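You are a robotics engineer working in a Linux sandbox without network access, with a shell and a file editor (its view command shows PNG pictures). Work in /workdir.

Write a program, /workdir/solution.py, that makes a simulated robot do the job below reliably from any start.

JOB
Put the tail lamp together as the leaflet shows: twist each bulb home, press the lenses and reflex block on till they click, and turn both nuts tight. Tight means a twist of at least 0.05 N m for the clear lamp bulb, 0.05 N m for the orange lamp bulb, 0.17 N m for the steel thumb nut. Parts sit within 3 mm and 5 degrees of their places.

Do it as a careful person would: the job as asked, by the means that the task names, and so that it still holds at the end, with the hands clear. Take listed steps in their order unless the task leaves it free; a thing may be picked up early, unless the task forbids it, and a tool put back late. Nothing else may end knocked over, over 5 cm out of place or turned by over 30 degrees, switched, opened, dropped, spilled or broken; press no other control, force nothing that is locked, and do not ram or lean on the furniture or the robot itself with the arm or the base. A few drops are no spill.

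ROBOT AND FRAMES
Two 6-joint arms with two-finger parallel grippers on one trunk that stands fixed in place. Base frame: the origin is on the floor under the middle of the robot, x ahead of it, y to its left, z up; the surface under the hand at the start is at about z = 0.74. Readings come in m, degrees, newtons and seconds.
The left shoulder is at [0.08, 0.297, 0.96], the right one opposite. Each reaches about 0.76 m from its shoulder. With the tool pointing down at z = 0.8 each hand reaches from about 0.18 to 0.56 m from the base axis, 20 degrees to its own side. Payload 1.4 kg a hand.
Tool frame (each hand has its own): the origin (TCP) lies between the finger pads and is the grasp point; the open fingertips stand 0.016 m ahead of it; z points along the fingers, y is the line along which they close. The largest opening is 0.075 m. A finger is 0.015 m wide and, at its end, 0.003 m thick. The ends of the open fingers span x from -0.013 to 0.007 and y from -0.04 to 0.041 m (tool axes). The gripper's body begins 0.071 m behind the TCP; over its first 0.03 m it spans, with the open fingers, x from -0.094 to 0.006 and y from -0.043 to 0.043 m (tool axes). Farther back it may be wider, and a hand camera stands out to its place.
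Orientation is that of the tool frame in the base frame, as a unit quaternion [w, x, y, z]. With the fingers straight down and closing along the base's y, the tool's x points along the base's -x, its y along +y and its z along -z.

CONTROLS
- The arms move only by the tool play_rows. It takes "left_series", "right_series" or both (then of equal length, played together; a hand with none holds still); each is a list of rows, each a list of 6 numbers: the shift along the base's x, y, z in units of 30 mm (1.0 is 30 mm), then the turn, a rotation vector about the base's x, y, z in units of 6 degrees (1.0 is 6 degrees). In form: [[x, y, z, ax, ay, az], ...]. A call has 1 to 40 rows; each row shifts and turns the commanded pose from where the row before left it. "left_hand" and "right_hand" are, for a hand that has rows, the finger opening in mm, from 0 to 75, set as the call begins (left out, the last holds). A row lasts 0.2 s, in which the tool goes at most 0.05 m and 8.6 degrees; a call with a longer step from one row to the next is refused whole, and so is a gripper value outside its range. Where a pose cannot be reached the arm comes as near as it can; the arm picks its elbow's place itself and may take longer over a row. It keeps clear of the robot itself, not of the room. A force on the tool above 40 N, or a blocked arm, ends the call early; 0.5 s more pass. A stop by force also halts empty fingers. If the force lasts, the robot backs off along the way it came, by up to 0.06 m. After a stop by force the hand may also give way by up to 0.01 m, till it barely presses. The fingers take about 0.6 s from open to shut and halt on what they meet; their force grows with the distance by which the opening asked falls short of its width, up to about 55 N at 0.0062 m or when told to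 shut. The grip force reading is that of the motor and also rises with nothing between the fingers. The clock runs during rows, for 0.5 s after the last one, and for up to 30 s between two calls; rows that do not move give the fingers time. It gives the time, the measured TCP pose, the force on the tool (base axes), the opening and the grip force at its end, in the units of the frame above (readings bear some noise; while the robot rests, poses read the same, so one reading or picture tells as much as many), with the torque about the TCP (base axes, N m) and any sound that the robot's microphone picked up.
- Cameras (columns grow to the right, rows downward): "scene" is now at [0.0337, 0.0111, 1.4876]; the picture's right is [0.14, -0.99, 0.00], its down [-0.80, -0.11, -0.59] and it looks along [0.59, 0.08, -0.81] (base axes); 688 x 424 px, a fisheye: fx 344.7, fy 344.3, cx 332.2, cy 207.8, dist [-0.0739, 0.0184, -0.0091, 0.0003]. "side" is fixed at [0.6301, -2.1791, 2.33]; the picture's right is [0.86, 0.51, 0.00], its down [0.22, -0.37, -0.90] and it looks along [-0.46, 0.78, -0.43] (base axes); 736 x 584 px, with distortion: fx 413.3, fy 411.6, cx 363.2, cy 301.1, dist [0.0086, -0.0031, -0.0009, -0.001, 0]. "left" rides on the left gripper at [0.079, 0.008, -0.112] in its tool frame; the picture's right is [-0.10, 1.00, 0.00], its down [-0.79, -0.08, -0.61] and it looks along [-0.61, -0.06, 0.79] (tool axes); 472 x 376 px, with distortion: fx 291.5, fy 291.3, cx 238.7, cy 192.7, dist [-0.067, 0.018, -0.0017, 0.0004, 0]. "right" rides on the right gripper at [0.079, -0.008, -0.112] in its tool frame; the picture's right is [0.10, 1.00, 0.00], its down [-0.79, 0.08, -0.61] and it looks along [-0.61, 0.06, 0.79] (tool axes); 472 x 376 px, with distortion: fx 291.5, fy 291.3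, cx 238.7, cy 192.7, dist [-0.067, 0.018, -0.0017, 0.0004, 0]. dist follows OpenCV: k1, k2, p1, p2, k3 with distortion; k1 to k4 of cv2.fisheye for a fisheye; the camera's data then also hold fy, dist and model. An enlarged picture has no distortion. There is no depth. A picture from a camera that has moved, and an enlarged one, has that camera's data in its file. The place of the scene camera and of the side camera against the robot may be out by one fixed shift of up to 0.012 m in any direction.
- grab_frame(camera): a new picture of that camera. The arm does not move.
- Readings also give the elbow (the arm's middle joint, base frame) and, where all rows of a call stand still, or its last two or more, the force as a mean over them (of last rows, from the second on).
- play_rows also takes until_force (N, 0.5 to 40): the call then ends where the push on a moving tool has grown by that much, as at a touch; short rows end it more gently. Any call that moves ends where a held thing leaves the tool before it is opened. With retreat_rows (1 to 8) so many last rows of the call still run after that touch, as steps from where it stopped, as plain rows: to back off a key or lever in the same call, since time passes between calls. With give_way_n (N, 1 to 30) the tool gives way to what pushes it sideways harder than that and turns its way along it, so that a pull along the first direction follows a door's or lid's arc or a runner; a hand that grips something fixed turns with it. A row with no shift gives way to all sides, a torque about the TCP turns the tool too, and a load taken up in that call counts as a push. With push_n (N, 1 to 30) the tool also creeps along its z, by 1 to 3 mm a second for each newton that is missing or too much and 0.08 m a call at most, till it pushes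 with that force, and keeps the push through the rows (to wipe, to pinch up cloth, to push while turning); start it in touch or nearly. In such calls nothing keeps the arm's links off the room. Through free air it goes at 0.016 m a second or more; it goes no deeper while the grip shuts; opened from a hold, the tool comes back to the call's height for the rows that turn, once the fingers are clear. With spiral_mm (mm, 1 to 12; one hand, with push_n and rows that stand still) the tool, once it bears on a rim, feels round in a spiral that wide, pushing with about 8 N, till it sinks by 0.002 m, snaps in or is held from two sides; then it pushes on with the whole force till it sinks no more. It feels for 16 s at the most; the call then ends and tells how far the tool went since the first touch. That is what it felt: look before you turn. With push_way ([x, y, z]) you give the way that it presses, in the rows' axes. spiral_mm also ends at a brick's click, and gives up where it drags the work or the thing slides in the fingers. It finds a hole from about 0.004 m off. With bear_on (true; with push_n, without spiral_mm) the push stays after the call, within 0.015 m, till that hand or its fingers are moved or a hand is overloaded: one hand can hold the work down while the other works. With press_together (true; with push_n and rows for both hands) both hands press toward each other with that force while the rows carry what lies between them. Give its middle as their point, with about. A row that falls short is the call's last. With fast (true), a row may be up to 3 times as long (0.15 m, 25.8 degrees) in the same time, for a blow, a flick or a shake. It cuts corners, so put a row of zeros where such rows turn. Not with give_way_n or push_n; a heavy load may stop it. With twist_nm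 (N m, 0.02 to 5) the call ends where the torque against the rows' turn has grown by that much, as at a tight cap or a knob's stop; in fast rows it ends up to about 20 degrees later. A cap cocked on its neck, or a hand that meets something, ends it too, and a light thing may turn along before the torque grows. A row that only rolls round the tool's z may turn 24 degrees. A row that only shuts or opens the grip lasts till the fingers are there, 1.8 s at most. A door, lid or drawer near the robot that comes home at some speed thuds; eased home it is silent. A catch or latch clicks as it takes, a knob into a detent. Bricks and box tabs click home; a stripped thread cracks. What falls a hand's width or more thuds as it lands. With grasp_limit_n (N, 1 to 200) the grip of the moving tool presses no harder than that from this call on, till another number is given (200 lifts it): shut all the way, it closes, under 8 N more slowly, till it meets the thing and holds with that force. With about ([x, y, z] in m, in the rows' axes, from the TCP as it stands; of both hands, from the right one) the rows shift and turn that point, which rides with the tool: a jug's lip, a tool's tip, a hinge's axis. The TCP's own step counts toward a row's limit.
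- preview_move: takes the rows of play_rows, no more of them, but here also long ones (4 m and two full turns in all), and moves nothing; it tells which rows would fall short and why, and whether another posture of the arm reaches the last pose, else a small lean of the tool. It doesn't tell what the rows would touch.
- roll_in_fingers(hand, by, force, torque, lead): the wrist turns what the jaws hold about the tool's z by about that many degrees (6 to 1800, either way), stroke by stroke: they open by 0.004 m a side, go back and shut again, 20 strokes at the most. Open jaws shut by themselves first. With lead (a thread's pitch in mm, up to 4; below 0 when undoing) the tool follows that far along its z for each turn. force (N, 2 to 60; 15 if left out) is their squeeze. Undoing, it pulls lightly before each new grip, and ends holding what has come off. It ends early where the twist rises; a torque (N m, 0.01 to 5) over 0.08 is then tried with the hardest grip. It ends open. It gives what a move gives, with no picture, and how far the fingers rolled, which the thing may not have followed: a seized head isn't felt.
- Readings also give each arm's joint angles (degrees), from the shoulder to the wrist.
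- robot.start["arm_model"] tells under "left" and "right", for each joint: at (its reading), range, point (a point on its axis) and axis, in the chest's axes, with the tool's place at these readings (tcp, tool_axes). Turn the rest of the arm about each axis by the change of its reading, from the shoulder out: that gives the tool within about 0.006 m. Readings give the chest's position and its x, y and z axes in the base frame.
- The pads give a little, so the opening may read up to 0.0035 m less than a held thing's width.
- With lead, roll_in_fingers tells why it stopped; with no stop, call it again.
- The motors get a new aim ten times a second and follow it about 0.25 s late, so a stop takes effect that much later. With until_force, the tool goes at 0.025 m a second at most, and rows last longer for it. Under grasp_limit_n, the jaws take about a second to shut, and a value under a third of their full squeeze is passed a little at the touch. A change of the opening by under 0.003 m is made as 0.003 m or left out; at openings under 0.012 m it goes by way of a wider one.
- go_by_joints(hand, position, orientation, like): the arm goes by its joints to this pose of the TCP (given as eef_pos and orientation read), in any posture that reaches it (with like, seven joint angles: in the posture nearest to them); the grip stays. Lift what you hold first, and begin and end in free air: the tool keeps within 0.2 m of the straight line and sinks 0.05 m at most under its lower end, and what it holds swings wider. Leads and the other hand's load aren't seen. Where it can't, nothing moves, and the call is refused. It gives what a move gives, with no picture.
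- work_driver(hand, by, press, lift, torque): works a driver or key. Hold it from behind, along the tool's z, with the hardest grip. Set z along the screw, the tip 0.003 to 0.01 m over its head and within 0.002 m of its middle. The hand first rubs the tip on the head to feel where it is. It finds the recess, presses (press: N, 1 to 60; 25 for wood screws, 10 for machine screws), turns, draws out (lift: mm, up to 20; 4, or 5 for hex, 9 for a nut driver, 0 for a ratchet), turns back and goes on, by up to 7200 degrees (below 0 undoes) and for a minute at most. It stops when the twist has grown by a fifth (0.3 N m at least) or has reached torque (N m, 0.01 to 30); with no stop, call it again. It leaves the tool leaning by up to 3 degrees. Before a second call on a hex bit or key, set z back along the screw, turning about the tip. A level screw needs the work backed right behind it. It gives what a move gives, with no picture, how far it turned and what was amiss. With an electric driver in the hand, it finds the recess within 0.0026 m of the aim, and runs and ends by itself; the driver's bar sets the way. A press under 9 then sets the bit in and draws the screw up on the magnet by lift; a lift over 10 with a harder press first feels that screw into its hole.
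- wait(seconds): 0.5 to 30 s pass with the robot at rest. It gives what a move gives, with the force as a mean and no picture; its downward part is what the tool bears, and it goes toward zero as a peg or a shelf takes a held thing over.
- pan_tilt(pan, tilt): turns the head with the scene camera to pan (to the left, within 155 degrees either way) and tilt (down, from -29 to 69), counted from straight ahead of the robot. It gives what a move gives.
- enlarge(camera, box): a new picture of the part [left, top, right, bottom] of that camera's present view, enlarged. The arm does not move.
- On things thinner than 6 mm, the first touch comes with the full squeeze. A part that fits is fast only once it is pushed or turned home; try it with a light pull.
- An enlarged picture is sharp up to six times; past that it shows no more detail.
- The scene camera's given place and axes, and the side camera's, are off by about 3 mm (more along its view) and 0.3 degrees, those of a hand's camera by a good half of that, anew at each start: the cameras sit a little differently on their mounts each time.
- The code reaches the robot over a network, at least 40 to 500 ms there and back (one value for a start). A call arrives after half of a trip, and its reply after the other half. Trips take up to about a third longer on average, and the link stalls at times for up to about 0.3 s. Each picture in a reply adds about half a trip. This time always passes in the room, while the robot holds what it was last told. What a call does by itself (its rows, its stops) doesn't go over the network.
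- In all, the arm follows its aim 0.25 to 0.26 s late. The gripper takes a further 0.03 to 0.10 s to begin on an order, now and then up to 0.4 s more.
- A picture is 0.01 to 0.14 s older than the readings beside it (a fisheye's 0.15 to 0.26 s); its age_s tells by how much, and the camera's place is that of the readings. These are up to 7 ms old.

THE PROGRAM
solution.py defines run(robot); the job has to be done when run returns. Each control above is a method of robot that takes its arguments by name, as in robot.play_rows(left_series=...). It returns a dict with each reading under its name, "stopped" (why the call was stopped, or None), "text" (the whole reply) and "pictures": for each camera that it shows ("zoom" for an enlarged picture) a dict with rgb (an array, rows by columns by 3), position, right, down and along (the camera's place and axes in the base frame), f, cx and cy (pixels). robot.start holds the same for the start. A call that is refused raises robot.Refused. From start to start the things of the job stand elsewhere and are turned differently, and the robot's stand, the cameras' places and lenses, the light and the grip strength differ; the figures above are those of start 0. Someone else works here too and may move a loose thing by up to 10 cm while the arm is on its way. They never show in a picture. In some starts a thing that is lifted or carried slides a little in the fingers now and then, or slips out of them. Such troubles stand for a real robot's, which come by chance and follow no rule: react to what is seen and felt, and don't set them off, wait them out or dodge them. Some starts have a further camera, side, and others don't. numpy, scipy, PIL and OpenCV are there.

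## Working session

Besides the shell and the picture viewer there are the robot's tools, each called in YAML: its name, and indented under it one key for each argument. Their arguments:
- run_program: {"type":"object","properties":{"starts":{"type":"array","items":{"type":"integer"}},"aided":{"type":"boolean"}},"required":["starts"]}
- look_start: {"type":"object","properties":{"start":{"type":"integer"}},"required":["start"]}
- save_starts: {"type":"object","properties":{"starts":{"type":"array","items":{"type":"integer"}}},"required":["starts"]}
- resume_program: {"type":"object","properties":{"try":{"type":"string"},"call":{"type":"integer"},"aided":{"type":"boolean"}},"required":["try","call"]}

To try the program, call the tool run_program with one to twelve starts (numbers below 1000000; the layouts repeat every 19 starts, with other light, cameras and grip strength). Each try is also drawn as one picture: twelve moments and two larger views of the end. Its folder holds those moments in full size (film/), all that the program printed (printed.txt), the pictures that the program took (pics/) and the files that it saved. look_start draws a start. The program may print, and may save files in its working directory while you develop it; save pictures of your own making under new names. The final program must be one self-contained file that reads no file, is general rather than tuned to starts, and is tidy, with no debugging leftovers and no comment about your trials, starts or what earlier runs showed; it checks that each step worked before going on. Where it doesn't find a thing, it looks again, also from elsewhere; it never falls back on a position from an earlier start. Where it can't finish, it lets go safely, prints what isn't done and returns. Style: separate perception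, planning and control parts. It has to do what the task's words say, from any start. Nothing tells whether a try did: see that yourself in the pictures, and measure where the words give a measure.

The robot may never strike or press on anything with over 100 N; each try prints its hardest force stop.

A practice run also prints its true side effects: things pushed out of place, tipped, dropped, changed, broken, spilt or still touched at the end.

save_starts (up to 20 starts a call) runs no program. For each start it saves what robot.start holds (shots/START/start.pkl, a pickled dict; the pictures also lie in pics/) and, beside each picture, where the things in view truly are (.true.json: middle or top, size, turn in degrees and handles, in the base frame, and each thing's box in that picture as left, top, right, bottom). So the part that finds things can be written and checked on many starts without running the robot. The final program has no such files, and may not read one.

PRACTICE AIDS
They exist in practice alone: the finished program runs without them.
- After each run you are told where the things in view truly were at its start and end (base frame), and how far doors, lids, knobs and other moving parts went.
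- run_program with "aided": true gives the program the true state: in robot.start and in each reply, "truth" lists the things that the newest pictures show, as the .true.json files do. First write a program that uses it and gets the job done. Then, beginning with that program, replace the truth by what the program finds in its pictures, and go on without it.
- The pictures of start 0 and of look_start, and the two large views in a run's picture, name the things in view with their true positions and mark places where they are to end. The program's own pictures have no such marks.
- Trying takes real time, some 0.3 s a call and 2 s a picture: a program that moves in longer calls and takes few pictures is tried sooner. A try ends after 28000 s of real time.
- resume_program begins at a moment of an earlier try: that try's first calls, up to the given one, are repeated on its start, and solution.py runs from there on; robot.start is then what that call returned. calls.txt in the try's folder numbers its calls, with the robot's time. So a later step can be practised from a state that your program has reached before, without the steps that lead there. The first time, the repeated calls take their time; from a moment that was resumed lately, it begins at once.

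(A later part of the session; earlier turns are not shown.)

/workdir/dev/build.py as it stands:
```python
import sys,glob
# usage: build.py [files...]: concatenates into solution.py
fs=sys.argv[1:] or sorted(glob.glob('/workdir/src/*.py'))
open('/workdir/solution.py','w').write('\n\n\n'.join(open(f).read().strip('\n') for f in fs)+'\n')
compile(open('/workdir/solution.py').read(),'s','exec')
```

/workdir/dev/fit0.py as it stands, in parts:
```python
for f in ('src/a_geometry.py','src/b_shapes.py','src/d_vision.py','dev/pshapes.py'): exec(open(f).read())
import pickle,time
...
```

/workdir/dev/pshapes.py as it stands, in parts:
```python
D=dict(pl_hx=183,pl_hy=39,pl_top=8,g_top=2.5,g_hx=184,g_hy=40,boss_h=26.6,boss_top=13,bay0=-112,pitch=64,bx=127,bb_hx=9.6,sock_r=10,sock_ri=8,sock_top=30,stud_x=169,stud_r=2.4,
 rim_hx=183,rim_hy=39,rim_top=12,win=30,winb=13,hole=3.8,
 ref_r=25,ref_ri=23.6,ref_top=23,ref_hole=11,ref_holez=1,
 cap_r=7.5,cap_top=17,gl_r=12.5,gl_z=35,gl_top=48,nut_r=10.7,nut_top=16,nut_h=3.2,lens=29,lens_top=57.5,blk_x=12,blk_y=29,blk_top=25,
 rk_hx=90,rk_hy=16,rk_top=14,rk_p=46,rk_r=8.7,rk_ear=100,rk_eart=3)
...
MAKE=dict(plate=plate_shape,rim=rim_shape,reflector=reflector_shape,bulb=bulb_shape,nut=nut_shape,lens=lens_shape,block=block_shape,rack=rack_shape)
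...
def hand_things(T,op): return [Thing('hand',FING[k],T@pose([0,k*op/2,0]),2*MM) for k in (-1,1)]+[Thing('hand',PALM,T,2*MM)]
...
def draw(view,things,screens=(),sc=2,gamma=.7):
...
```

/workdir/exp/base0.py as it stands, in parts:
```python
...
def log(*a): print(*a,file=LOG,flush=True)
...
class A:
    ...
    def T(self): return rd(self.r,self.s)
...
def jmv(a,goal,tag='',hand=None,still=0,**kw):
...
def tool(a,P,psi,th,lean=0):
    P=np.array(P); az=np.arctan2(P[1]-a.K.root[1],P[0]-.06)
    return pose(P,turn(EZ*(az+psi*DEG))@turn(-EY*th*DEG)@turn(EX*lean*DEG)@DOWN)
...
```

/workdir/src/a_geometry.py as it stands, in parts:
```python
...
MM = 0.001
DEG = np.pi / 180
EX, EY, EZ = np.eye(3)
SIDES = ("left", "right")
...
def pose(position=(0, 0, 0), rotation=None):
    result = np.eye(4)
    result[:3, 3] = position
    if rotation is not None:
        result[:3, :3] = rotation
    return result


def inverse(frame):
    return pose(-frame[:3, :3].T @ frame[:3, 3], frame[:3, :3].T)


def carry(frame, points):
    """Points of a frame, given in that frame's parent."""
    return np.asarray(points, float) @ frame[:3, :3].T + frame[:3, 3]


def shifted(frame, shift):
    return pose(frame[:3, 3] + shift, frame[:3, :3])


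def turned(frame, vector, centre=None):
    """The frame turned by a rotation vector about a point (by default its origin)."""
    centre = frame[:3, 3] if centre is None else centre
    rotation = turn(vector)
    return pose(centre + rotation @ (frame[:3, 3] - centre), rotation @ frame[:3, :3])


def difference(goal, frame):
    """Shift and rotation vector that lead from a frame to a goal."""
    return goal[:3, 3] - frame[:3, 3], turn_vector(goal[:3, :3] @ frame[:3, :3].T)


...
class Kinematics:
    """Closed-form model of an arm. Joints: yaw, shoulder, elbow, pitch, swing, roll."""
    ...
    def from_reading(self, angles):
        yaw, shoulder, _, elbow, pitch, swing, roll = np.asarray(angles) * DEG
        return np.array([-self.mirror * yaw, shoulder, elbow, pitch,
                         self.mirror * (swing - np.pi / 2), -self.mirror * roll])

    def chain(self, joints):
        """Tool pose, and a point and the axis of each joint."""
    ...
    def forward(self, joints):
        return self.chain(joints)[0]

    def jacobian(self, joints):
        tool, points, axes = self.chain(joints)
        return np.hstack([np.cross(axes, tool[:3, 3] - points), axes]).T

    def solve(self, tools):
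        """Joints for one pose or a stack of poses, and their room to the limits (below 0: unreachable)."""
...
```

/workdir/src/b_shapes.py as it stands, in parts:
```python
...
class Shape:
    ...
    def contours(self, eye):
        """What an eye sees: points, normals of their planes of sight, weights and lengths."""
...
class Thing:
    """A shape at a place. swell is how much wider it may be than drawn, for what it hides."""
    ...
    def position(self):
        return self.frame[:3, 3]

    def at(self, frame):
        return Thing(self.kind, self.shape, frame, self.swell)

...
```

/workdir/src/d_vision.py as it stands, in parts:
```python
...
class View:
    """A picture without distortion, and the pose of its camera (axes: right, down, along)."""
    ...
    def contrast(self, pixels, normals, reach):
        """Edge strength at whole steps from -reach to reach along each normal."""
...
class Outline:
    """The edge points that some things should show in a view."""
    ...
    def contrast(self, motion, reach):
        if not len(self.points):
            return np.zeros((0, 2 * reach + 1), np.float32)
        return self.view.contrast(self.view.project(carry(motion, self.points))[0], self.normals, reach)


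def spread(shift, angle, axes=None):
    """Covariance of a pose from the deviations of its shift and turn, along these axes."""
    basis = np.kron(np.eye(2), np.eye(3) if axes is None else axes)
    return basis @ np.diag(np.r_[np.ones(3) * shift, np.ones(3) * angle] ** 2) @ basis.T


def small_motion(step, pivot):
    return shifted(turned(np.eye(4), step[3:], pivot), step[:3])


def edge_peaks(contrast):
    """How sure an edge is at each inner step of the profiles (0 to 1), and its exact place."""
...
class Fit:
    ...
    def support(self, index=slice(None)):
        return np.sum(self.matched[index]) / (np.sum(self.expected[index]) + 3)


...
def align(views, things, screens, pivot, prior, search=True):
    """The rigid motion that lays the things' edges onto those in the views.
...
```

View /workdir/view/a.png

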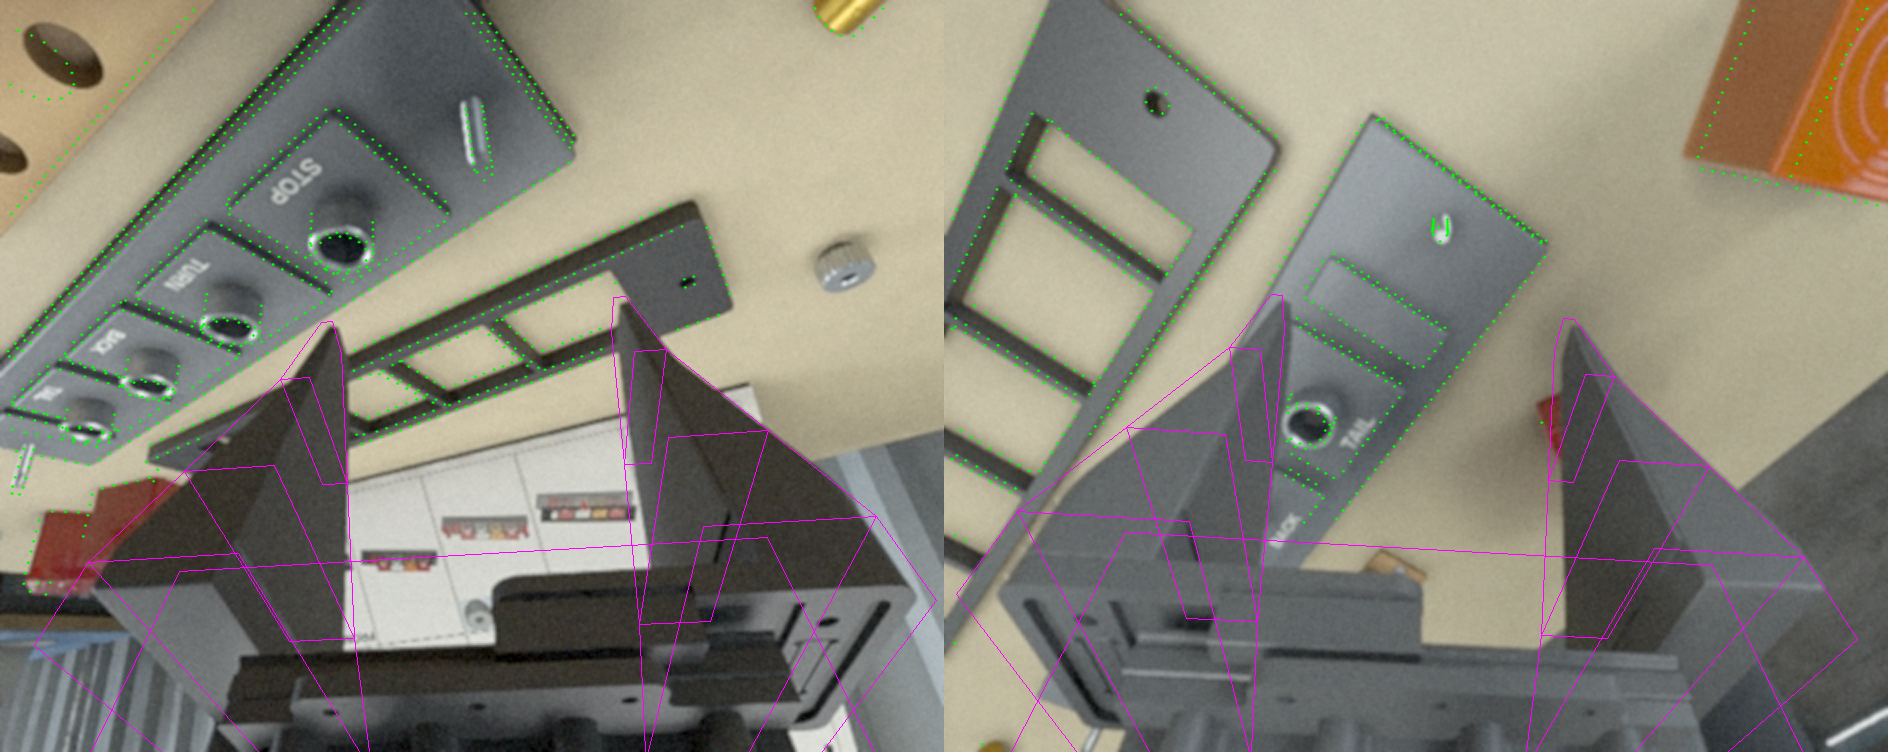

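```bash
cd /workdir && cat > dev/bundle.py <<'E'
for f in ('src/a_geometry.py','src/b_shapes.py','src/d_vision.py','dev/pshapes.py'): exec(open(f).read())
import pickle,time,json,sys,os
from scipy.spatial import cKDTree
np.set_printoptions(precision=2,suppress=True,linewidth=200)
S=pickle.load(open(sys.argv[1],'rb'))
def mk(d):
    v=View.__new__(View); v.__dict__=d; return v
D.update(S.get('D',dict(rk_p=50,rk_hx=96,rk_r=9.5,sock_top=28,pl_top=7,boss_top=11.5,g_top=2)))
things=[Thing(k,None,F) for k,F in S['things']]
groups=[dict(views=[mk(d) for d in S['sv']],T=None)]+[{**h,'views':[mk(d) for d in h['views']]} for h in S['hv']]
for g in groups[1:]:
    if 'mount' not in g: g['mount']=inverse(g['views'][0].frame)@g['E']@g['T']
def scr(g): return [] if g['T'] is None else hand_things(g['views'][0].frame@g['mount'],.075)
def shapes():
    SH={k:f(D) for k,f in MAKE.items()}
    for t in things: t.shape=SH[t.kind]
    return SH
SH=shapes()
if 'D' not in S:
    for p in ([.539,.277],[.628,.191]):
        t=Thing('nut',SH['nut'],pose([*p,.74])); t.frame=align(groups[0]['views'],[t],[],t.position,spread([.004,.004,1e-5],1e-5)).motion@t.frame; things.append(t)
    t=[t for t in things if t.kind=='rack'][0]
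    fs=[(align(groups[0]['views'],[t.at(F)],[],F[:3,3],spread([.01,.005,1e-5],[1e-5,1e-5,2*DEG])),F) for F in [t.frame@pose([a,0,0]) for a in np.arange(-.06,.07,.02)]]
    f,F=max(fs,key=lambda a:a[0].support()); t.frame=f.motion@F; print('rack',f.support())
free=[k for k in D if k not in('pitch','rk_ear','rk_eart')]
for it,width in enumerate(eval(sys.argv[2])):
    SH=shapes()
    PS={}
    for j,k in enumerate(free):
        for kind,f in MAKE.items():
            if k in f.__code__.co_names or k in f.__code__.co_consts: PS.setdefault(kind,[]).append((j,f({**D,k:D[k]+1e-3})))
    n=len(free)+6*len(things)+6*len(groups); H=np.zeros((n,n)); b=np.zeros(n); tot=[]
    for gi,g in enumerate(groups):
        for v in g['views']:
            o=Outline(v,things,scr(g))
            if len(o.points)<5: continue
            c=o.contrast(np.eye(4),12); sure,places=edge_peaks(c); rows=np.arange(len(c))
            ch=(sure*np.sqrt(c[:,1:-1])*np.exp(-.5*(places/(1.3*width))**2)).argmax(1); sure,off=sure[rows,ch],places[rows,ch]
            w=o.weights*sure*np.exp(-.5*(off/width)**2); tot.append(np.c_[off,o.weights*sure])
            J=np.zeros((len(c),n)); a=len(free)+6*len(things)+6*gi; J[:,a:a+6]=-o.jacobian(v.eye)
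            for ti,t in enumerate(things):
                m=np.where(o.owners==ti)[0]
                if not len(m): continue
                a=len(free)+6*ti; J[m,a:a+6]=o.jacobian(t.position)[m]
                eye=carry(inverse(t.frame),v.eye); P=carry(inverse(t.frame),o.points[m]); N=o.planes[m]@t.frame[:3,:3]
                for j,s2 in PS[t.kind]:
                    P2=s2.contours(eye)[0]; d,ix=cKDTree(P2).query(P)
                    J[m,j]=np.where(d<2e-5,np.sum((P2[ix]-P)*N,1)/1e-3*o.scale[m],0)
            H+=J.T@(J*w[:,None]); b+=J.T@(w*off)
    lam=np.r_[np.ones(len(free))*2,np.concatenate([1/np.array([.01,.01,.001 if t.kind=='bulb' else 1e-7,*([.02]*2 if t.kind=='bulb' else [1e-7]*2),.1])**2 for t in things]),np.tile(1/np.array([.01]*3+[.03]*3)**2,len(groups))]
    lam[len(free):len(free)+6]=1e14
    x=np.linalg.solve(H+np.diag(lam),b)*1.3
    for j,k in enumerate(free): D[k]+=x[j]
    for ti,t in enumerate(things): t.frame=small_motion(x[len(free)+6*ti:][:6],t.position)@t.frame
    for gi,g in enumerate(groups):
        for v in g['views']: v.frame=small_motion(x[len(free)+6*len(things)+6*gi:][:6],v.eye)@v.frame
    tot=np.vstack(tot); print(it,width,'inl %.3f'%(np.sum(tot[:,1]*(abs(tot[:,0])<.7))/tot[:,1].sum()),flush=True)
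print({k:round(float(v),2) for k,v in D.items()})
for t in things:
    if t.kind=='bulb': print('bulb tilt',np.arccos(t.frame[2,2])/DEG,'z0',t.position[2]*1e3-740,'glass z',carry(t.frame,[0,0,D['gl_z']*MM])[2]*1e3-740)
shapes()
pickle.dump(dict(D=D,things=[(t.kind,t.frame) for t in things],sv=[v.__dict__ for v in groups[0]['views']],hv=[{**h,'views':[v.__dict__ for v in h['views']]} for h in groups[1:]]),open('dev/fit1.pkl','wb'))
G={g.get('i'):g for g in groups}
def dr(i,k,sc): return draw(G[i]['views'][k],things,[],sc)
cv2.imwrite('view/a.png',np.vstack([np.hstack([dr(9,1,2),dr(20,0,2)]),np.hstack([dr(i,1,1) for i in (37,46,49,55)])]))
E
time python3 dev/bundle.py dev/fit0.pkl "[5,5,4,4,3,3,3,2,2,2,1.5,1.5,1,1,1,1]"
```

```text
rack 0.5040968603165341
0 5 inl 0.299
1 5 inl 0.416
2 4 inl 0.478
3 4 inl 0.520
4 3 inl 0.562
5 3 inl 0.592
6 3 inl 0.603
7 2 inl 0.635
8 2 inl 0.656
9 2 inl 0.662
10 1.5 inl 0.666
11 1.5 inl 0.680
12 1 inl 0.688
13 1 inl 0.698
14 1 inl 0.701
15 1 inl 0.702
{'pl_hx': 182.95, 'pl_hy': 38.73, 'pl_top': 11.15, 'g_top': 3.69, 'g_hx': 183.82, 'g_hy': 39.61, 'boss_h': 26.1, 'boss_top': 16.51, 'bay0': -111.97, 'pitch': 64.0, 'bx': 126.97, 'bb_hx': 9.13, 'sock_r': 7.8, 'sock_ri': 7.68, 'sock_top': 31.47, 'stud_x': 168.23, 'stud_r': 1.97, 'rim_hx': 182.83, 'rim_hy': 38.84, 'rim_top': 10.85, 'win': 29.83, 'winb': 12.82, 'hole': 3.42, 'ref_r': 24.37, 'ref_ri': 24.38, 'ref_top': 20.82, 'ref_hole': 10.67, 'ref_holez': 5.61, 'cap_r': 7.3, 'cap_top': 17.88, 'gl_r': 12.49, 'gl_z': 34.33, 'gl_top': 47.93, 'nut_r': 10.82, 'nut_top': 13.97, 'nut_h': 3.18, 'lens': 28.6, 'lens_top': 57.73, 'blk_x': 11.94, 'blk_y': 28.84, 'blk_top': 25.41, 'rk_hx': 93.95, 'rk_hy': 14.68, 'rk_top': 13.03, 'rk_p': 44.03, 'rk_r': 8.14, 'rk_ear': 100.0, 'rk_eart': 3.0}
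bulb tilt 78.35300638930167 z0 6.682565776707179 glass z 13.61254229317126
bulb tilt 79.3381028353946 z0 6.11945669127681 glass z 12.470399515042004
bulb tilt 78.97778476589787 z0 5.897622776330081 glass z 12.460585171184903
bulb tilt 80.35257156125488 z0 6.758197097120728 glass z 12.510881039330798
real	1m32.766s
user	2m57.613s
sys	0m0.833s
```

View /workdir/view/a.png

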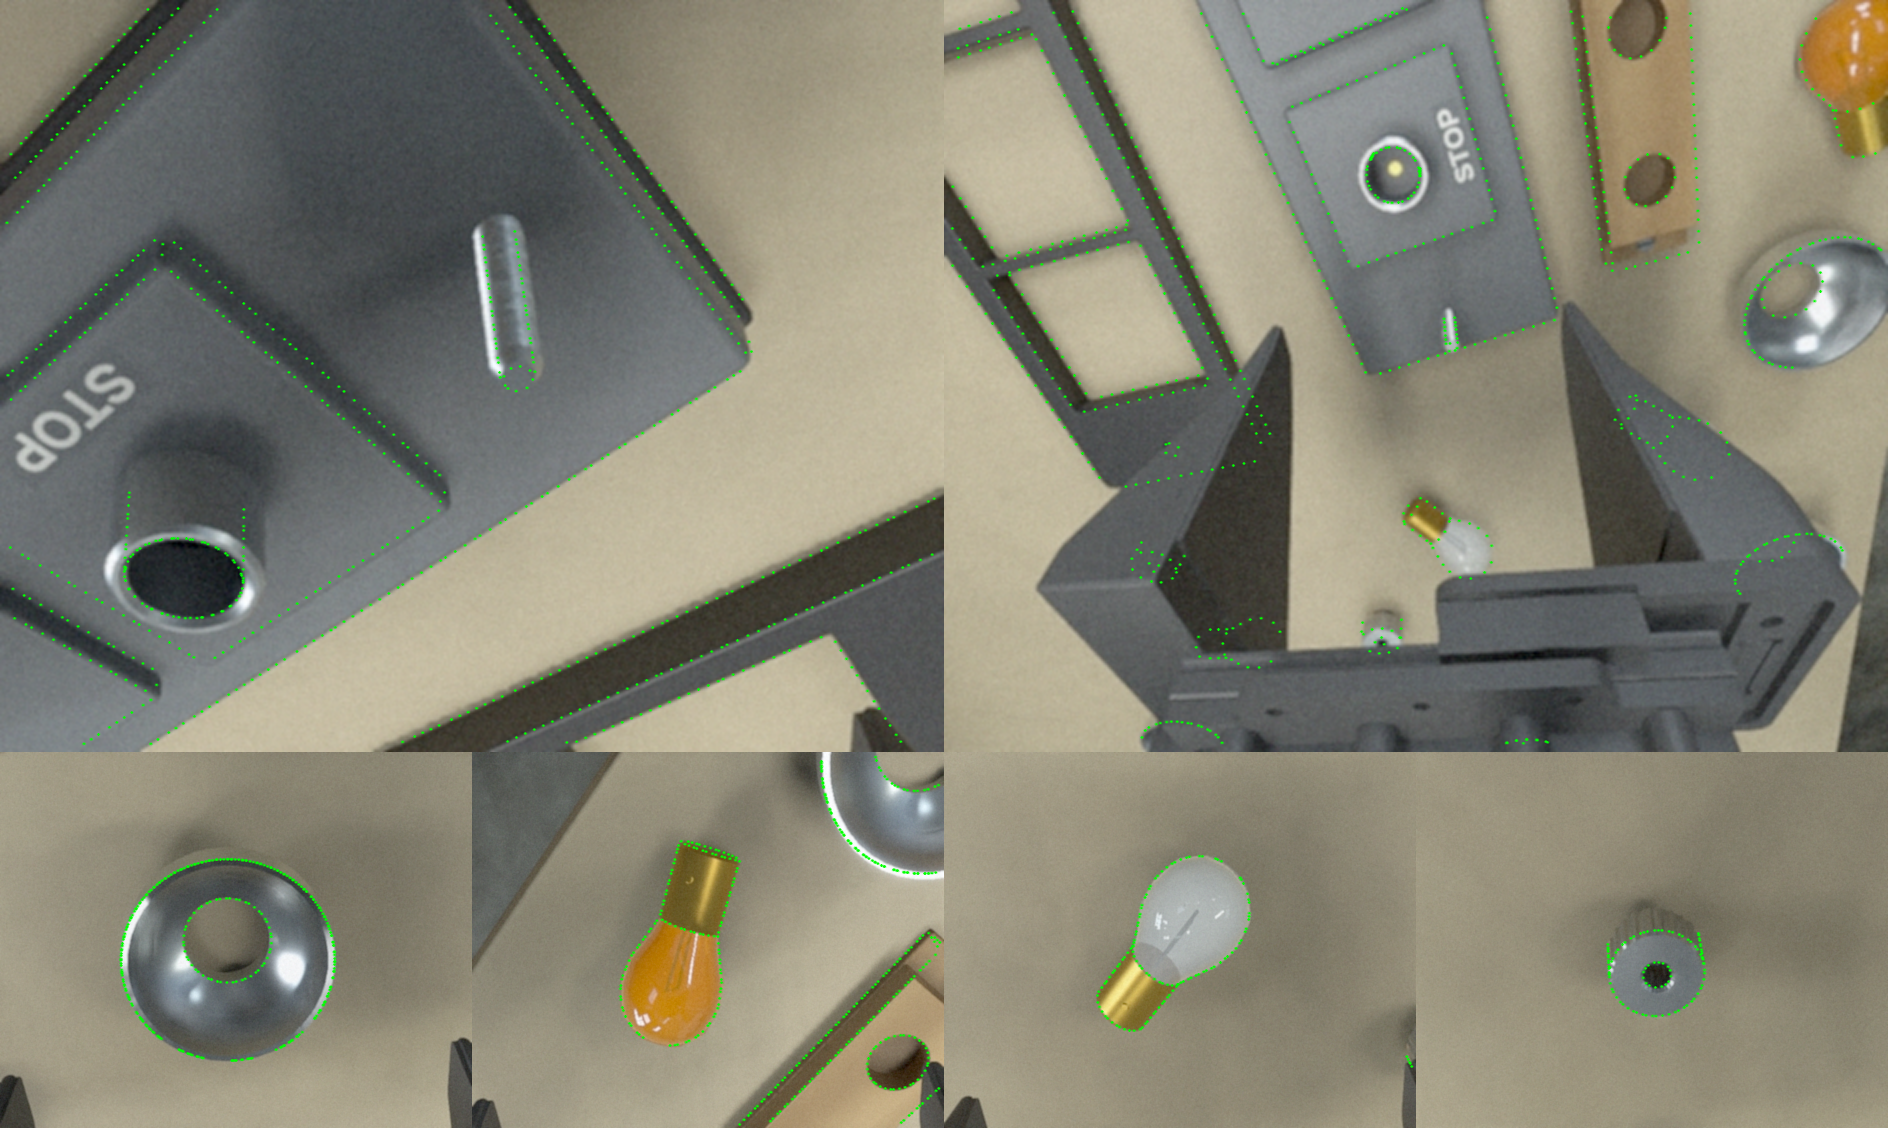

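```bash
cd /workdir && export OMP_NUM_THREADS=1 && sed -i "s/^free=.*/FIX=dict(rim_top=12,ref_top=23,ref_r=25,ref_ri=23.7,sock_r=10.1,stud_r=2.4); D.update(FIX); D.update(eval(sys.argv[3]))\nfree=[k for k in D if k not in('pitch','rk_ear','rk_eart',*FIX)]/" dev/bundle.py && sed -i "s/for ti,t in enumerate(things): t.frame=small/for ti,t in enumerate(things): t.frame=small/" dev/bundle.py && time python3 dev/bundle.py dev/fit1.pkl "[3,3,3,2,2,2,1.5,1.5,1.5,1,1,1,1,1,1,1,1]" "dict(rk_hx=85,pl_top=12,boss_top=17.3,sock_top=32.5,nut_top=16,ref_holez=7,lens=28.9,lens_top=58,g_top=4)"; python3 -c "
import cv2;i=cv2.imread('view/a.png');cv2.imwrite('view/a.png',cv2.resize(i,None,fx=.75,fy=.75,interpolation=cv2.INTER_AREA))"
```

```text
0 3 inl 0.406
1 3 inl 0.564
2 3 inl 0.577
3 2 inl 0.602
4 2 inl 0.627
5 2 inl 0.631
6 1.5 inl 0.638
7 1.5 inl 0.648
8 1.5 inl 0.652
9 1 inl 0.658
10 1 inl 0.667
11 1 inl 0.669
12 1 inl 0.672
13 1 inl 0.672
14 1 inl 0.673
15 1 inl 0.673
16 1 inl 0.674
{'pl_hx': 183.0, 'pl_hy': 38.74, 'pl_top': 12.08, 'g_top': 4.42, 'g_hx': 183.65, 'g_hy': 39.26, 'boss_h': 26.11, 'boss_top': 17.34, 'bay0': -112.01, 'pitch': 64.0, 'bx': 126.95, 'bb_hx': 9.15, 'sock_r': 10.1, 'sock_ri': 7.66, 'sock_top': 32.64, 'stud_x': 168.38, 'stud_r': 2.4, 'rim_hx': 182.8, 'rim_hy': 38.69, 'rim_top': 12.0, 'win': 29.93, 'winb': 12.9, 'hole': 3.39, 'ref_r': 25.0, 'ref_ri': 23.7, 'ref_top': 23.0, 'ref_hole': 10.84, 'ref_holez': 6.43, 'cap_r': 7.3, 'cap_top': 17.84, 'gl_r': 12.49, 'gl_z': 34.29, 'gl_top': 47.92, 'nut_r': 10.8, 'nut_top': 15.17, 'nut_h': 3.18, 'lens': 28.65, 'lens_top': 58.11, 'blk_x': 11.64, 'blk_y': 28.66, 'blk_top': 26.82, 'rk_hx': 84.97, 'rk_hy': 14.66, 'rk_top': 13.79, 'rk_p': 44.04, 'rk_r': 8.15, 'rk_ear': 100.0, 'rk_eart': 3.0}
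bulb tilt 78.84500862352253 z0 7.017602240041242 glass z 13.651636619435862
bulb tilt 79.56132463341615 z0 7.188312871762491 glass z 13.4012324526459
bulb tilt 79.09357098098852 z0 6.785752284614205 glass z 13.273773547309247
bulb tilt 80.35408239620567 z0 7.761900194571922 glass z 13.507636342297474
real	1m33.869s
user	1m32.423s
sys	0m0.537s
```

View /workdir/view/a.png

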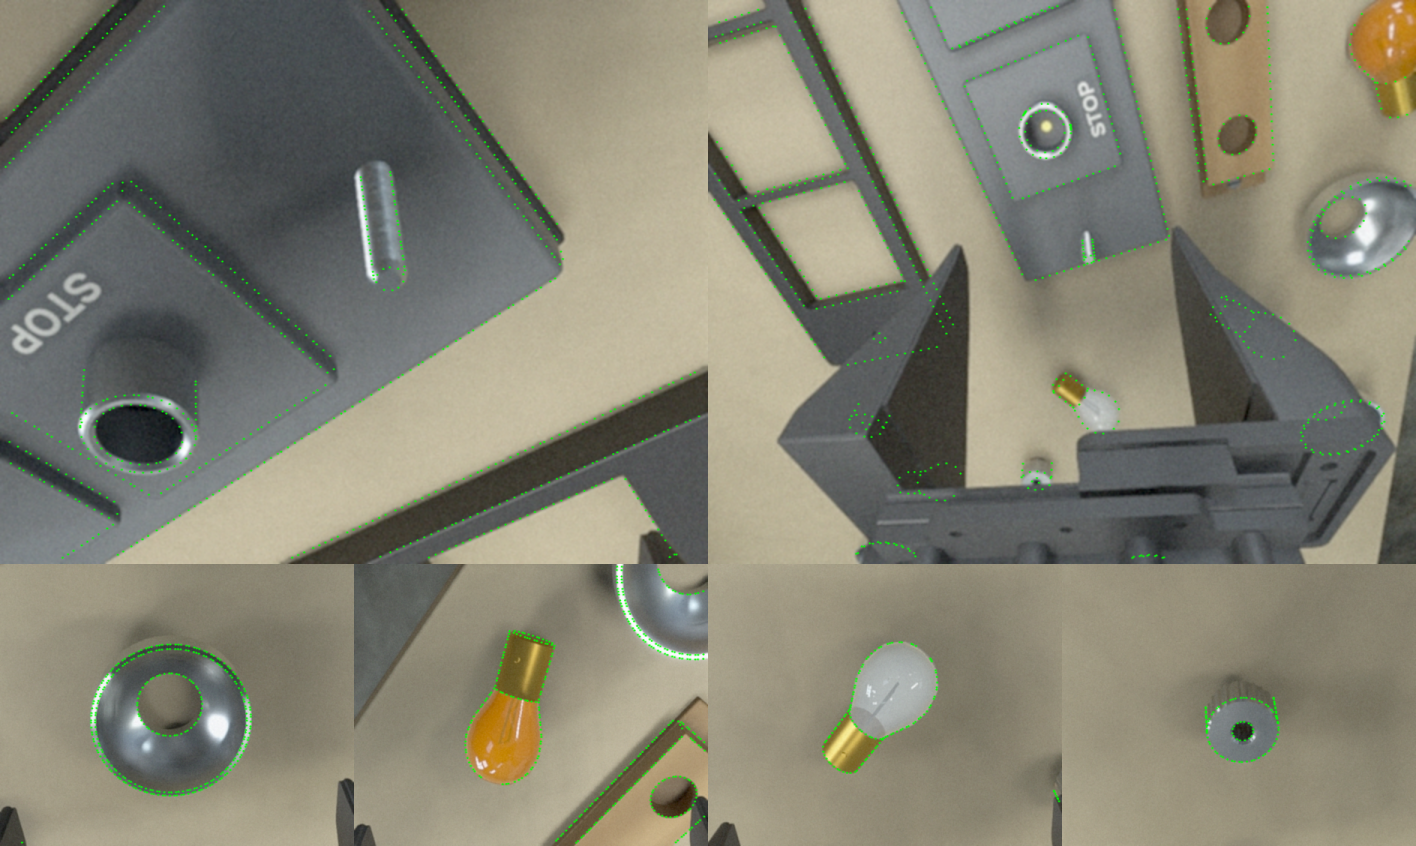

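```bash
cd /workdir && cat > dev/armfit.py <<'E'
for f in ('src/a_geometry.py','src/b_shapes.py','src/d_vision.py','dev/pshapes.py'): exec(open(f).read())
import pickle
np.set_printoptions(precision=2,suppress=True,linewidth=200)
S=pickle.load(open('dev/fit1.pkl','rb'))
for side in SIDES:
    K=Kinematics(side); A=[];b=[];I=[];Q=[]
    prev=None
    for h in S['hv']:
        if h['side']!=side: continue
        q=K.from_reading(h['r'][side+'_joint angles']); dq=np.zeros(6) if prev is None else q-prev; prev=q
        if h['i'] in (40,52,55,92,95,86,37,49): continue
        Tt=h['views'][0]['frame']@h['mount']; T=h['T']
        qt=K.solve(Tt)[0]; e=np.r_[difference(Tt,T)]; J=K.jacobian((q+qt)/2)
        _,P,ax=K.chain(q); R=T[:3,:3]
        tau=np.zeros(6)
        for m,p,upto in ((1.2,P[2],2),(.8,P[3],3),(.4,P[4],4),(.8,P[5]+.07*R[:,2],6)):
            for j in range(upto): tau[j]+=ax[j]@np.cross(p-P[j],-EZ*m*9.8)
        A.append(np.hstack([J,J[:,1:5]*tau[1:5],np.eye(6),np.kron(np.eye(2),R)])); b.append(e); I.append(h['i']); Q.append((J,dq,tau))
    A=np.array(A);b=np.array(b); W=1/np.array([.001]*3+[.3*DEG]*3)
    pr=np.r_[[1.5*DEG]*6,[.1*DEG]*2,[1*DEG]*2,[.004]*3,[.2*DEG]*3,[.001]*3,[.2*DEG]*3]
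    Aw=(A*W[:,None]).reshape(-1,A.shape[2]); x=np.linalg.solve(Aw.T@Aw+np.diag(pr**-2),Aw.T@(b*W).ravel())
    print(side,'dq',x[:6]/DEG,'sag',x[6:10]/DEG,'base',x[10:13]*1e3,x[13:16]/DEG,'mount',x[16:19]*1e3,x[19:]/DEG)
    r=b-A@x
    for i,e,(J,dq,tau) in list(zip(I,r,Q))[:16]: print(i,e[:3]*1e3,e[3:]/DEG,'jres',np.linalg.solve(J,e)/DEG,(dq/DEG).round().astype(int))
    print('rms',r[:,:3].std(0)*1e3,r[:,3:].std(0)/DEG)
E
python3 dev/armfit.py
```

```text
left dq [-0.56 -0.73  0.13  1.01  2.18  2.  ] sag [ 0.05  0.02  0.44 -0.03] base [ 7.2  -2.68  0.54] [ 0.02 -0.14 -0.05] mount [ 0.73 -1.06  0.36] [-0.02 -0.12  0.07]
8 [-0.32 -0.1  -0.13] [-0.11 -0.13 -0.05] jres [-0.01 -0.19  0.35 -0.34 -0.05  0.02] [0 0 0 0 0 0]
9 [ 0.46 -0.04  0.11] [-0.   -0.05  0.15] jres [ 0.    0.04 -0.09  0.    0.08 -0.12] [  0  10   4 -10   0   0]
12 [-0.12 -0.22  0.36] [-0.12  0.13  0.01] jres [ 0.03 -0.01 -0.12  0.19 -0.17 -0.05] [ -4   1   0   2  20 -40]
13 [ 0.06 -0.49  0.14] [ 0.09 -0.02 -0.09] jres [-0.08  0.06 -0.15  0.13  0.08  0.04] [  8   0   0   0 -40  79]
14 [ 0.6   0.71 -0.38] [-0.08  0.11 -0.13] jres [ 0.21  0.11 -0.1   0.05 -0.31  0.19] [ -4  -6  20 -30  19 -39]
17 [ 0.46 -1.04  0.09] [-0.06  0.    0.04] jres [-0.06  0.23 -0.45  0.19 -0.04 -0.11] [  0  24 -55  64   1   0]
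20 [-0.04 -1.09 -0.07] [ 0.2   0.08 -0.22] jres [-0.19  0.24 -0.46  0.37  0.16  0.04] [   9   -9   21   -8  -10 -101]
21 [-0.64  0.66 -0.11] [-0.04 -0.1   0.12] jres [ 0.   -0.23  0.46 -0.31  0.03 -0.11] [-18   0   0   0  19 202]
22 [ 0.37  0.57 -0.49] [ 0.01 -0.15  0.12] jres [ 0.04 -0.12  0.34 -0.34  0.13 -0.02] [  -1   -6  -11  -10   -9 -101]
23 [0.05 0.21 0.1 ] [ 0.04 -0.08  0.07] jres [-0.01 -0.06  0.1  -0.08  0.11 -0.04] [ 0  8  4 -8  0  0]
26 [0.11 0.06 0.19] [0.02 0.01 0.01] jres [ 0.01  0.01 -0.07  0.08  0.01  0.  ] [ -3   1   0   2  20 -39]
27 [-0.43 -0.11 -0.35] [ 0.12 -0.14 -0.05] jres [-0.1  -0.08  0.22 -0.18  0.19  0.02] [  7   0   1  -1 -40  78]
28 [ 0.5   0.92 -0.42] [ 0.1   0.06 -0.01] jres [ 0.12  0.07 -0.07  0.11 -0.04  0.13] [ -3  -8  22 -32  19 -39]
31 [-0.1  -0.62  0.45] [ 0.13 -0.01 -0.17] jres [-0.1   0.19 -0.5   0.38  0.12  0.07] [   8   18  -42   61   -9 -102]
32 [-0.53  0.78 -0.22] [ 0.1  -0.03  0.11] jres [-0.01 -0.15  0.36 -0.14  0.09 -0.12] [-16   0   0   0  19 204]
34 [-0.29 -0.19  0.56] [-0.1  -0.01 -0.23] jres [-0.04 -0.15  0.07  0.01 -0.08  0.19] [  14  -30   47  -15   -9 -102]
rms [0.36 0.57 0.3 ] [0.1  0.08 0.12]
right dq [ 0.21 -1.43  0.4  -1.32 -1.48  0.12] sag [ 0.07 -0.01  0.32  0.06] base [-3.93  3.79 -1.65] [ 0.07 -0.13 -0.06] mount [ 0.47 -1.51  0.14] [ 0.06 -0.17  0.05]
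57 [-0.62 -0.47  0.36] [ 0.08 -0.13 -0.13] jres [-0.06 -0.27  0.31 -0.17  0.01  0.09] [0 0 0 0 0 0]
58 [-0.05  0.07 -0.32] [ 0.06 -0.33 -0.18] jres [ 0.03 -0.18  0.47 -0.62 -0.11  0.18] [  0  12   4 -12   0   0]
61 [-0.09 -0.05  0.54] [-0.04  0.02 -0.02] jres [ 0.01 -0.07 -0.05  0.14 -0.05  0.01] [ -4   0   0   2  20 -40]
62 [-0.31 -0.18  0.53] [ 0.23  0.14 -0.04] jres [-0.12 -0.1  -0.06  0.23  0.27  0.03] [  9   0   0   0 -41  80]
63 [-0.22  0.93 -0.08] [0.08 0.04 0.02] jres [ 0.12  0.02 -0.01  0.02  0.    0.13] [ -4  -5  18 -30  20 -40]
66 [-0.21  0.6  -0.46] [ 0.1  -0.17  0.02] jres [ 0.06 -0.16  0.37 -0.4   0.05  0.05] [  0  21 -46  60   0   0]
69 [-0.01 -0.62 -0.54] [ 0.34 -0.03 -0.11] jres [-0.2  -0.12  0.26 -0.31  0.31 -0.08] [  10   -7   16   -5  -10 -100]
70 [-0.06  0.01  0.19] [0.1  0.31 0.23] jres [-0.05  0.27 -0.49  0.57  0.13 -0.29] [-19   0   0   0  19 200]
71 [-0.21 -0.54 -0.01] [-0.02 -0.04 -0.2 ] jres [-0.02 -0.11  0.17 -0.09 -0.12  0.14] [  24  -11   -4  -12   -9 -100]
72 [ 0.5  -0.51  0.29] [-0.11  0.08 -0.1 ] jres [-0.06  0.09 -0.26  0.29 -0.07  0.01] [  0  10   4 -10   0   0]
75 [0.08 0.16 0.28] [-0.08 -0.11  0.01] jres [ 0.06 -0.05  0.02 -0.03 -0.12  0.  ] [ -4   0   0   2  20 -40]
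76 [ 0.57 -0.28 -0.37] [ 0.03 -0.03 -0.09] jres [-0.07  0.08 -0.04 -0.08  0.    0.02] [  8   0   0   0 -40  79]
77 [-0.12  0.04  0.21] [-0.11  0.11  0.14] jres [ 0.01 -0.   -0.15  0.29  0.05 -0.13] [ -3  -6  20 -31  20 -39]
80 [-0.45  0.96  0.02] [-0.15 -0.15  0.01] jres [ 0.2  -0.06  0.11 -0.11 -0.23  0.17] [  0  24 -54  64   0   0]
83 [0.77 0.84 0.25] [-0.54  0.07  0.02] jres [ 0.17  0.58 -0.99  0.82 -0.4   0.14] [   9   -9   20   -8   -9 -101]
84 [-0.36  0.38 -0.61] [-0.19  0.05  0.14] jres [ 0.12  0.11 -0.11  0.1  -0.16 -0.03] [-18   0   0   0  19 202]
rms [0.39 0.55 0.36] [0.2  0.15 0.12]
```

```bash
cd /workdir && cat > exp/e4.py <<'E'
def run(robot):
    a=A(robot,'left'); K=a.K
    def play(Ts,**kw):
        Ts=[a.cmd]+list(Ts)
        rows=[np.r_[d/.03,w/DEG/6].tolist() for d,w in (difference(b,c) for c,b in zip(Ts,Ts[1:]))]
        a.r=robot.play_rows(left_series=rows,**kw); a.cmd=Ts[-1]
    def err(G):
        d,w=difference(a.T,G); q=K.from_reading(a.r['left_joint angles'])
        return '%s q %s'%(np.round(d*1e3,1),np.round((q-K.solve(G)[0])/DEG,1))
    def e3(G): return np.round(difference(a.T,G)[0]*1e3,1)
    for P,psi,t in (([.45,.15,.86],0,0),([.56,.05,.86],10,33),([.38,.3,.86],60,10)):
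        G=tool(a,P,psi,t); qg=K.solve(G)[0]; log('TARGET',P,qg/DEG)
        jmv(a,shifted(G,EZ*.03)); play([shifted(G,EZ*.015),G]); log('plain',err(G))
        o=[]
        for i in range(5):
            d,w=difference(G,a.T); play([turned(shifted(a.cmd,d),w)]); o.append(e3(G))
        log('A',*o)
        for name,amp,n,per in (('B1',1.2,10,1),('B2',1.2,6,2),('B3',2.0,16,1)):
            for rep in range(2):
                play([shifted(G,np.array([[0,0,.02],[-.01,.01,-.005]][rep])),G])
                play([K.forward(qg+np.array([.5,1,-1.2,.8,.5,.5])*DEG*amp*(1-.8*i/n)*(-1)**i) for i in range(n) for _ in range(per)]+[G]); log(name,err(G))
        for n in (2,6):
            off=np.zeros(3);o=[]
            for i in range(4):
                play([shifted(G,EZ*.015)]*2); play([shifted(G,off+EZ*.015*(1-(k+1)/n)) for k in range(n)]); o.append(e3(G)); off+=difference(G,a.T)[0]
            log('C',n,*o)
        play([shifted(G,EZ*.03)]*2); o=[]
        for k in range(8):
            g=shifted(G,EZ*(.021-.003*k)); play([g]); o.append(e3(g))
        log('steps',*o)
        play([shifted(G,EZ*.03)]*2); play([shifted(G,EZ*(.03-.005*k)) for k in range(7)],until_force=4); log('until4',a.r['stopped'],err(G),a.r['left_ft_force'])
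        if a.r['stopped']: a.cmd=a.T
E
python3 dev/build.py src/a_geometry.py exp/base0.py exp/e4.py
```

```text
(no output)
```

run_program:
  starts: [3,5]
  aided: true

```text
start 3: the program ran to its end; ended at 201 s after 138 calls; force stops 0; side effects: none; picture: runs/006_start3/film.png
truly, at the start (base frame, m): lamp back plate middle [0.589, -0.036, 0.758], turned -91.0 degrees; lamp reflector middle [0.498, 0.299, 0.751], turned 47.0 degrees; lamp reflector middle [0.497, 0.165, 0.751], turned -77.0 degrees; lamp reflector middle [0.648, 0.296, 0.751], turned -92.0 degrees; lamp reflector middle [0.43, 0.055, 0.751], turned -60.0 degrees; lamp rim middle [0.705, -0.023, 0.746], turned -88.0 degrees; clear lamp bulb middle [0.428, -0.274, 0.751], turned 161.0 degrees; orange lamp bulb middle [0.732, -0.259, 0.751], turned 72.0 degrees; clear lamp bulb middle [0.395, -0.132, 0.751], turned -164.0 degrees; clear lamp bulb middle [0.401, -0.05, 0.751], turned 157.0 degrees; red lens middle [0.549, -0.42, 0.769], turned -120.0 degrees; orange lens middle [0.546, -0.321, 0.769], turned -172.0 degrees; clear lens middle [0.431, -0.498, 0.769], turned 44.0 degrees; red lens middle [0.685, -0.35, 0.769], turned -59.0 degrees; red reflex block middle [0.487, -0.158, 0.753], turned -147.0 degrees; steel thumb nut middle [0.568, 0.366, 0.748], turned 123.0 degrees
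truly, at the end (base frame, m): lamp back plate middle [0.589, -0.036, 0.758], turned -91.0 degrees; lamp reflector middle [0.498, 0.299, 0.751], turned 47.0 degrees; lamp reflector middle [0.497, 0.165, 0.751], turned -77.0 degrees; lamp reflector middle [0.648, 0.296, 0.751], turned -92.0 degrees; lamp reflector middle [0.43, 0.055, 0.751], turned -60.0 degrees; lamp rim middle [0.705, -0.023, 0.746], turned -88.0 degrees; clear lamp bulb middle [0.428, -0.274, 0.751], turned 161.0 degrees; orange lamp bulb middle [0.732, -0.259, 0.751], turned 72.0 degrees; clear lamp bulb middle [0.395, -0.132, 0.751], turned -164.0 degrees; clear lamp bulb middle [0.401, -0.05, 0.751], turned 157.0 degrees; red lens middle [0.549, -0.42, 0.769], turned -120.0 degrees; orange lens middle [0.546, -0.321, 0.769], turned -172.0 degrees; clear lens middle [0.431, -0.498, 0.769], turned 44.0 degrees; red lens middle [0.685, -0.35, 0.769], turned -59.0 degrees; red reflex block middle [0.487, -0.158, 0.753], turned -147.0 degrees; steel thumb nut middle [0.568, 0.366, 0.748], turned 123.0 degrees

start 5: the program ran to its end; ended at 248 s after 138 calls; force stops 0; side effects: none; picture: runs/006_start5/film.png
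truly, at the start (base frame, m): lamp back plate middle [0.543, 0.058, 0.758], turned -92.0 degrees; lamp reflector middle [0.423, 0.366, 0.751], turned -100.0 degrees; lamp reflector middle [0.374, 0.24, 0.751], turned -98.0 degrees; lamp reflector middle [0.566, 0.383, 0.751], turned 176.0 degrees; lamp reflector middle [0.668, 0.443, 0.751], turned -16.0 degrees; lamp rim middle [0.677, 0.058, 0.746], turned -97.0 degrees; clear lamp bulb middle [0.679, 0.315, 0.751], turned 139.0 degrees; orange lamp bulb middle [0.454, 0.238, 0.751], turned -90.0 degrees; clear lamp bulb middle [0.43, -0.03, 0.751], turned 146.0 degrees; clear lamp bulb middle [0.368, 0.153, 0.751], turned 162.0 degrees; red lens middle [0.627, -0.278, 0.769], turned -115.0 degrees; orange lens middle [0.46, -0.183, 0.769], turned -96.0 degrees; clear lens middle [0.436, -0.315, 0.769], turned 92.0 degrees; red lens middle [0.645, -0.407, 0.769], turned 4.0 degrees; red reflex block middle [0.431, -0.105, 0.753], turned 106.0 degrees; steel thumb nut middle [0.6, 0.299, 0.748], turned -37.0 degrees
truly, at the end (base frame, m): lamp back plate middle [0.543, 0.058, 0.758], turned -92.0 degrees; lamp reflector middle [0.423, 0.366, 0.751], turned -100.0 degrees; lamp reflector middle [0.374, 0.24, 0.751], turned -98.0 degrees; lamp reflector middle [0.668, 0.443, 0.751], turned -16.0 degrees; lamp rim middle [0.677, 0.058, 0.746], turned -97.0 degrees; clear lamp bulb middle [0.679, 0.315, 0.751], turned 139.0 degrees; orange lamp bulb middle [0.454, 0.238, 0.751], turned -90.0 degrees; clear lamp bulb middle [0.43, -0.03, 0.751], turned 146.0 degrees; clear lamp bulb middle [0.368, 0.153, 0.751], turned 162.0 degrees; red lens middle [0.627, -0.278, 0.769], turned -115.0 degrees; orange lens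 middle [0.46, -0.183, 0.769], turned -96.0 degrees; clear lens middle [0.436, -0.315, 0.769], turned 92.0 degrees; red lens middle [0.645, -0.407, 0.769], turned 4.0 degrees; red reflex block middle [0.431, -0.105, 0.753], turned 106.0 degrees; steel thumb nut middle [0.6, 0.299, 0.748], turned -37.0 degrees
```

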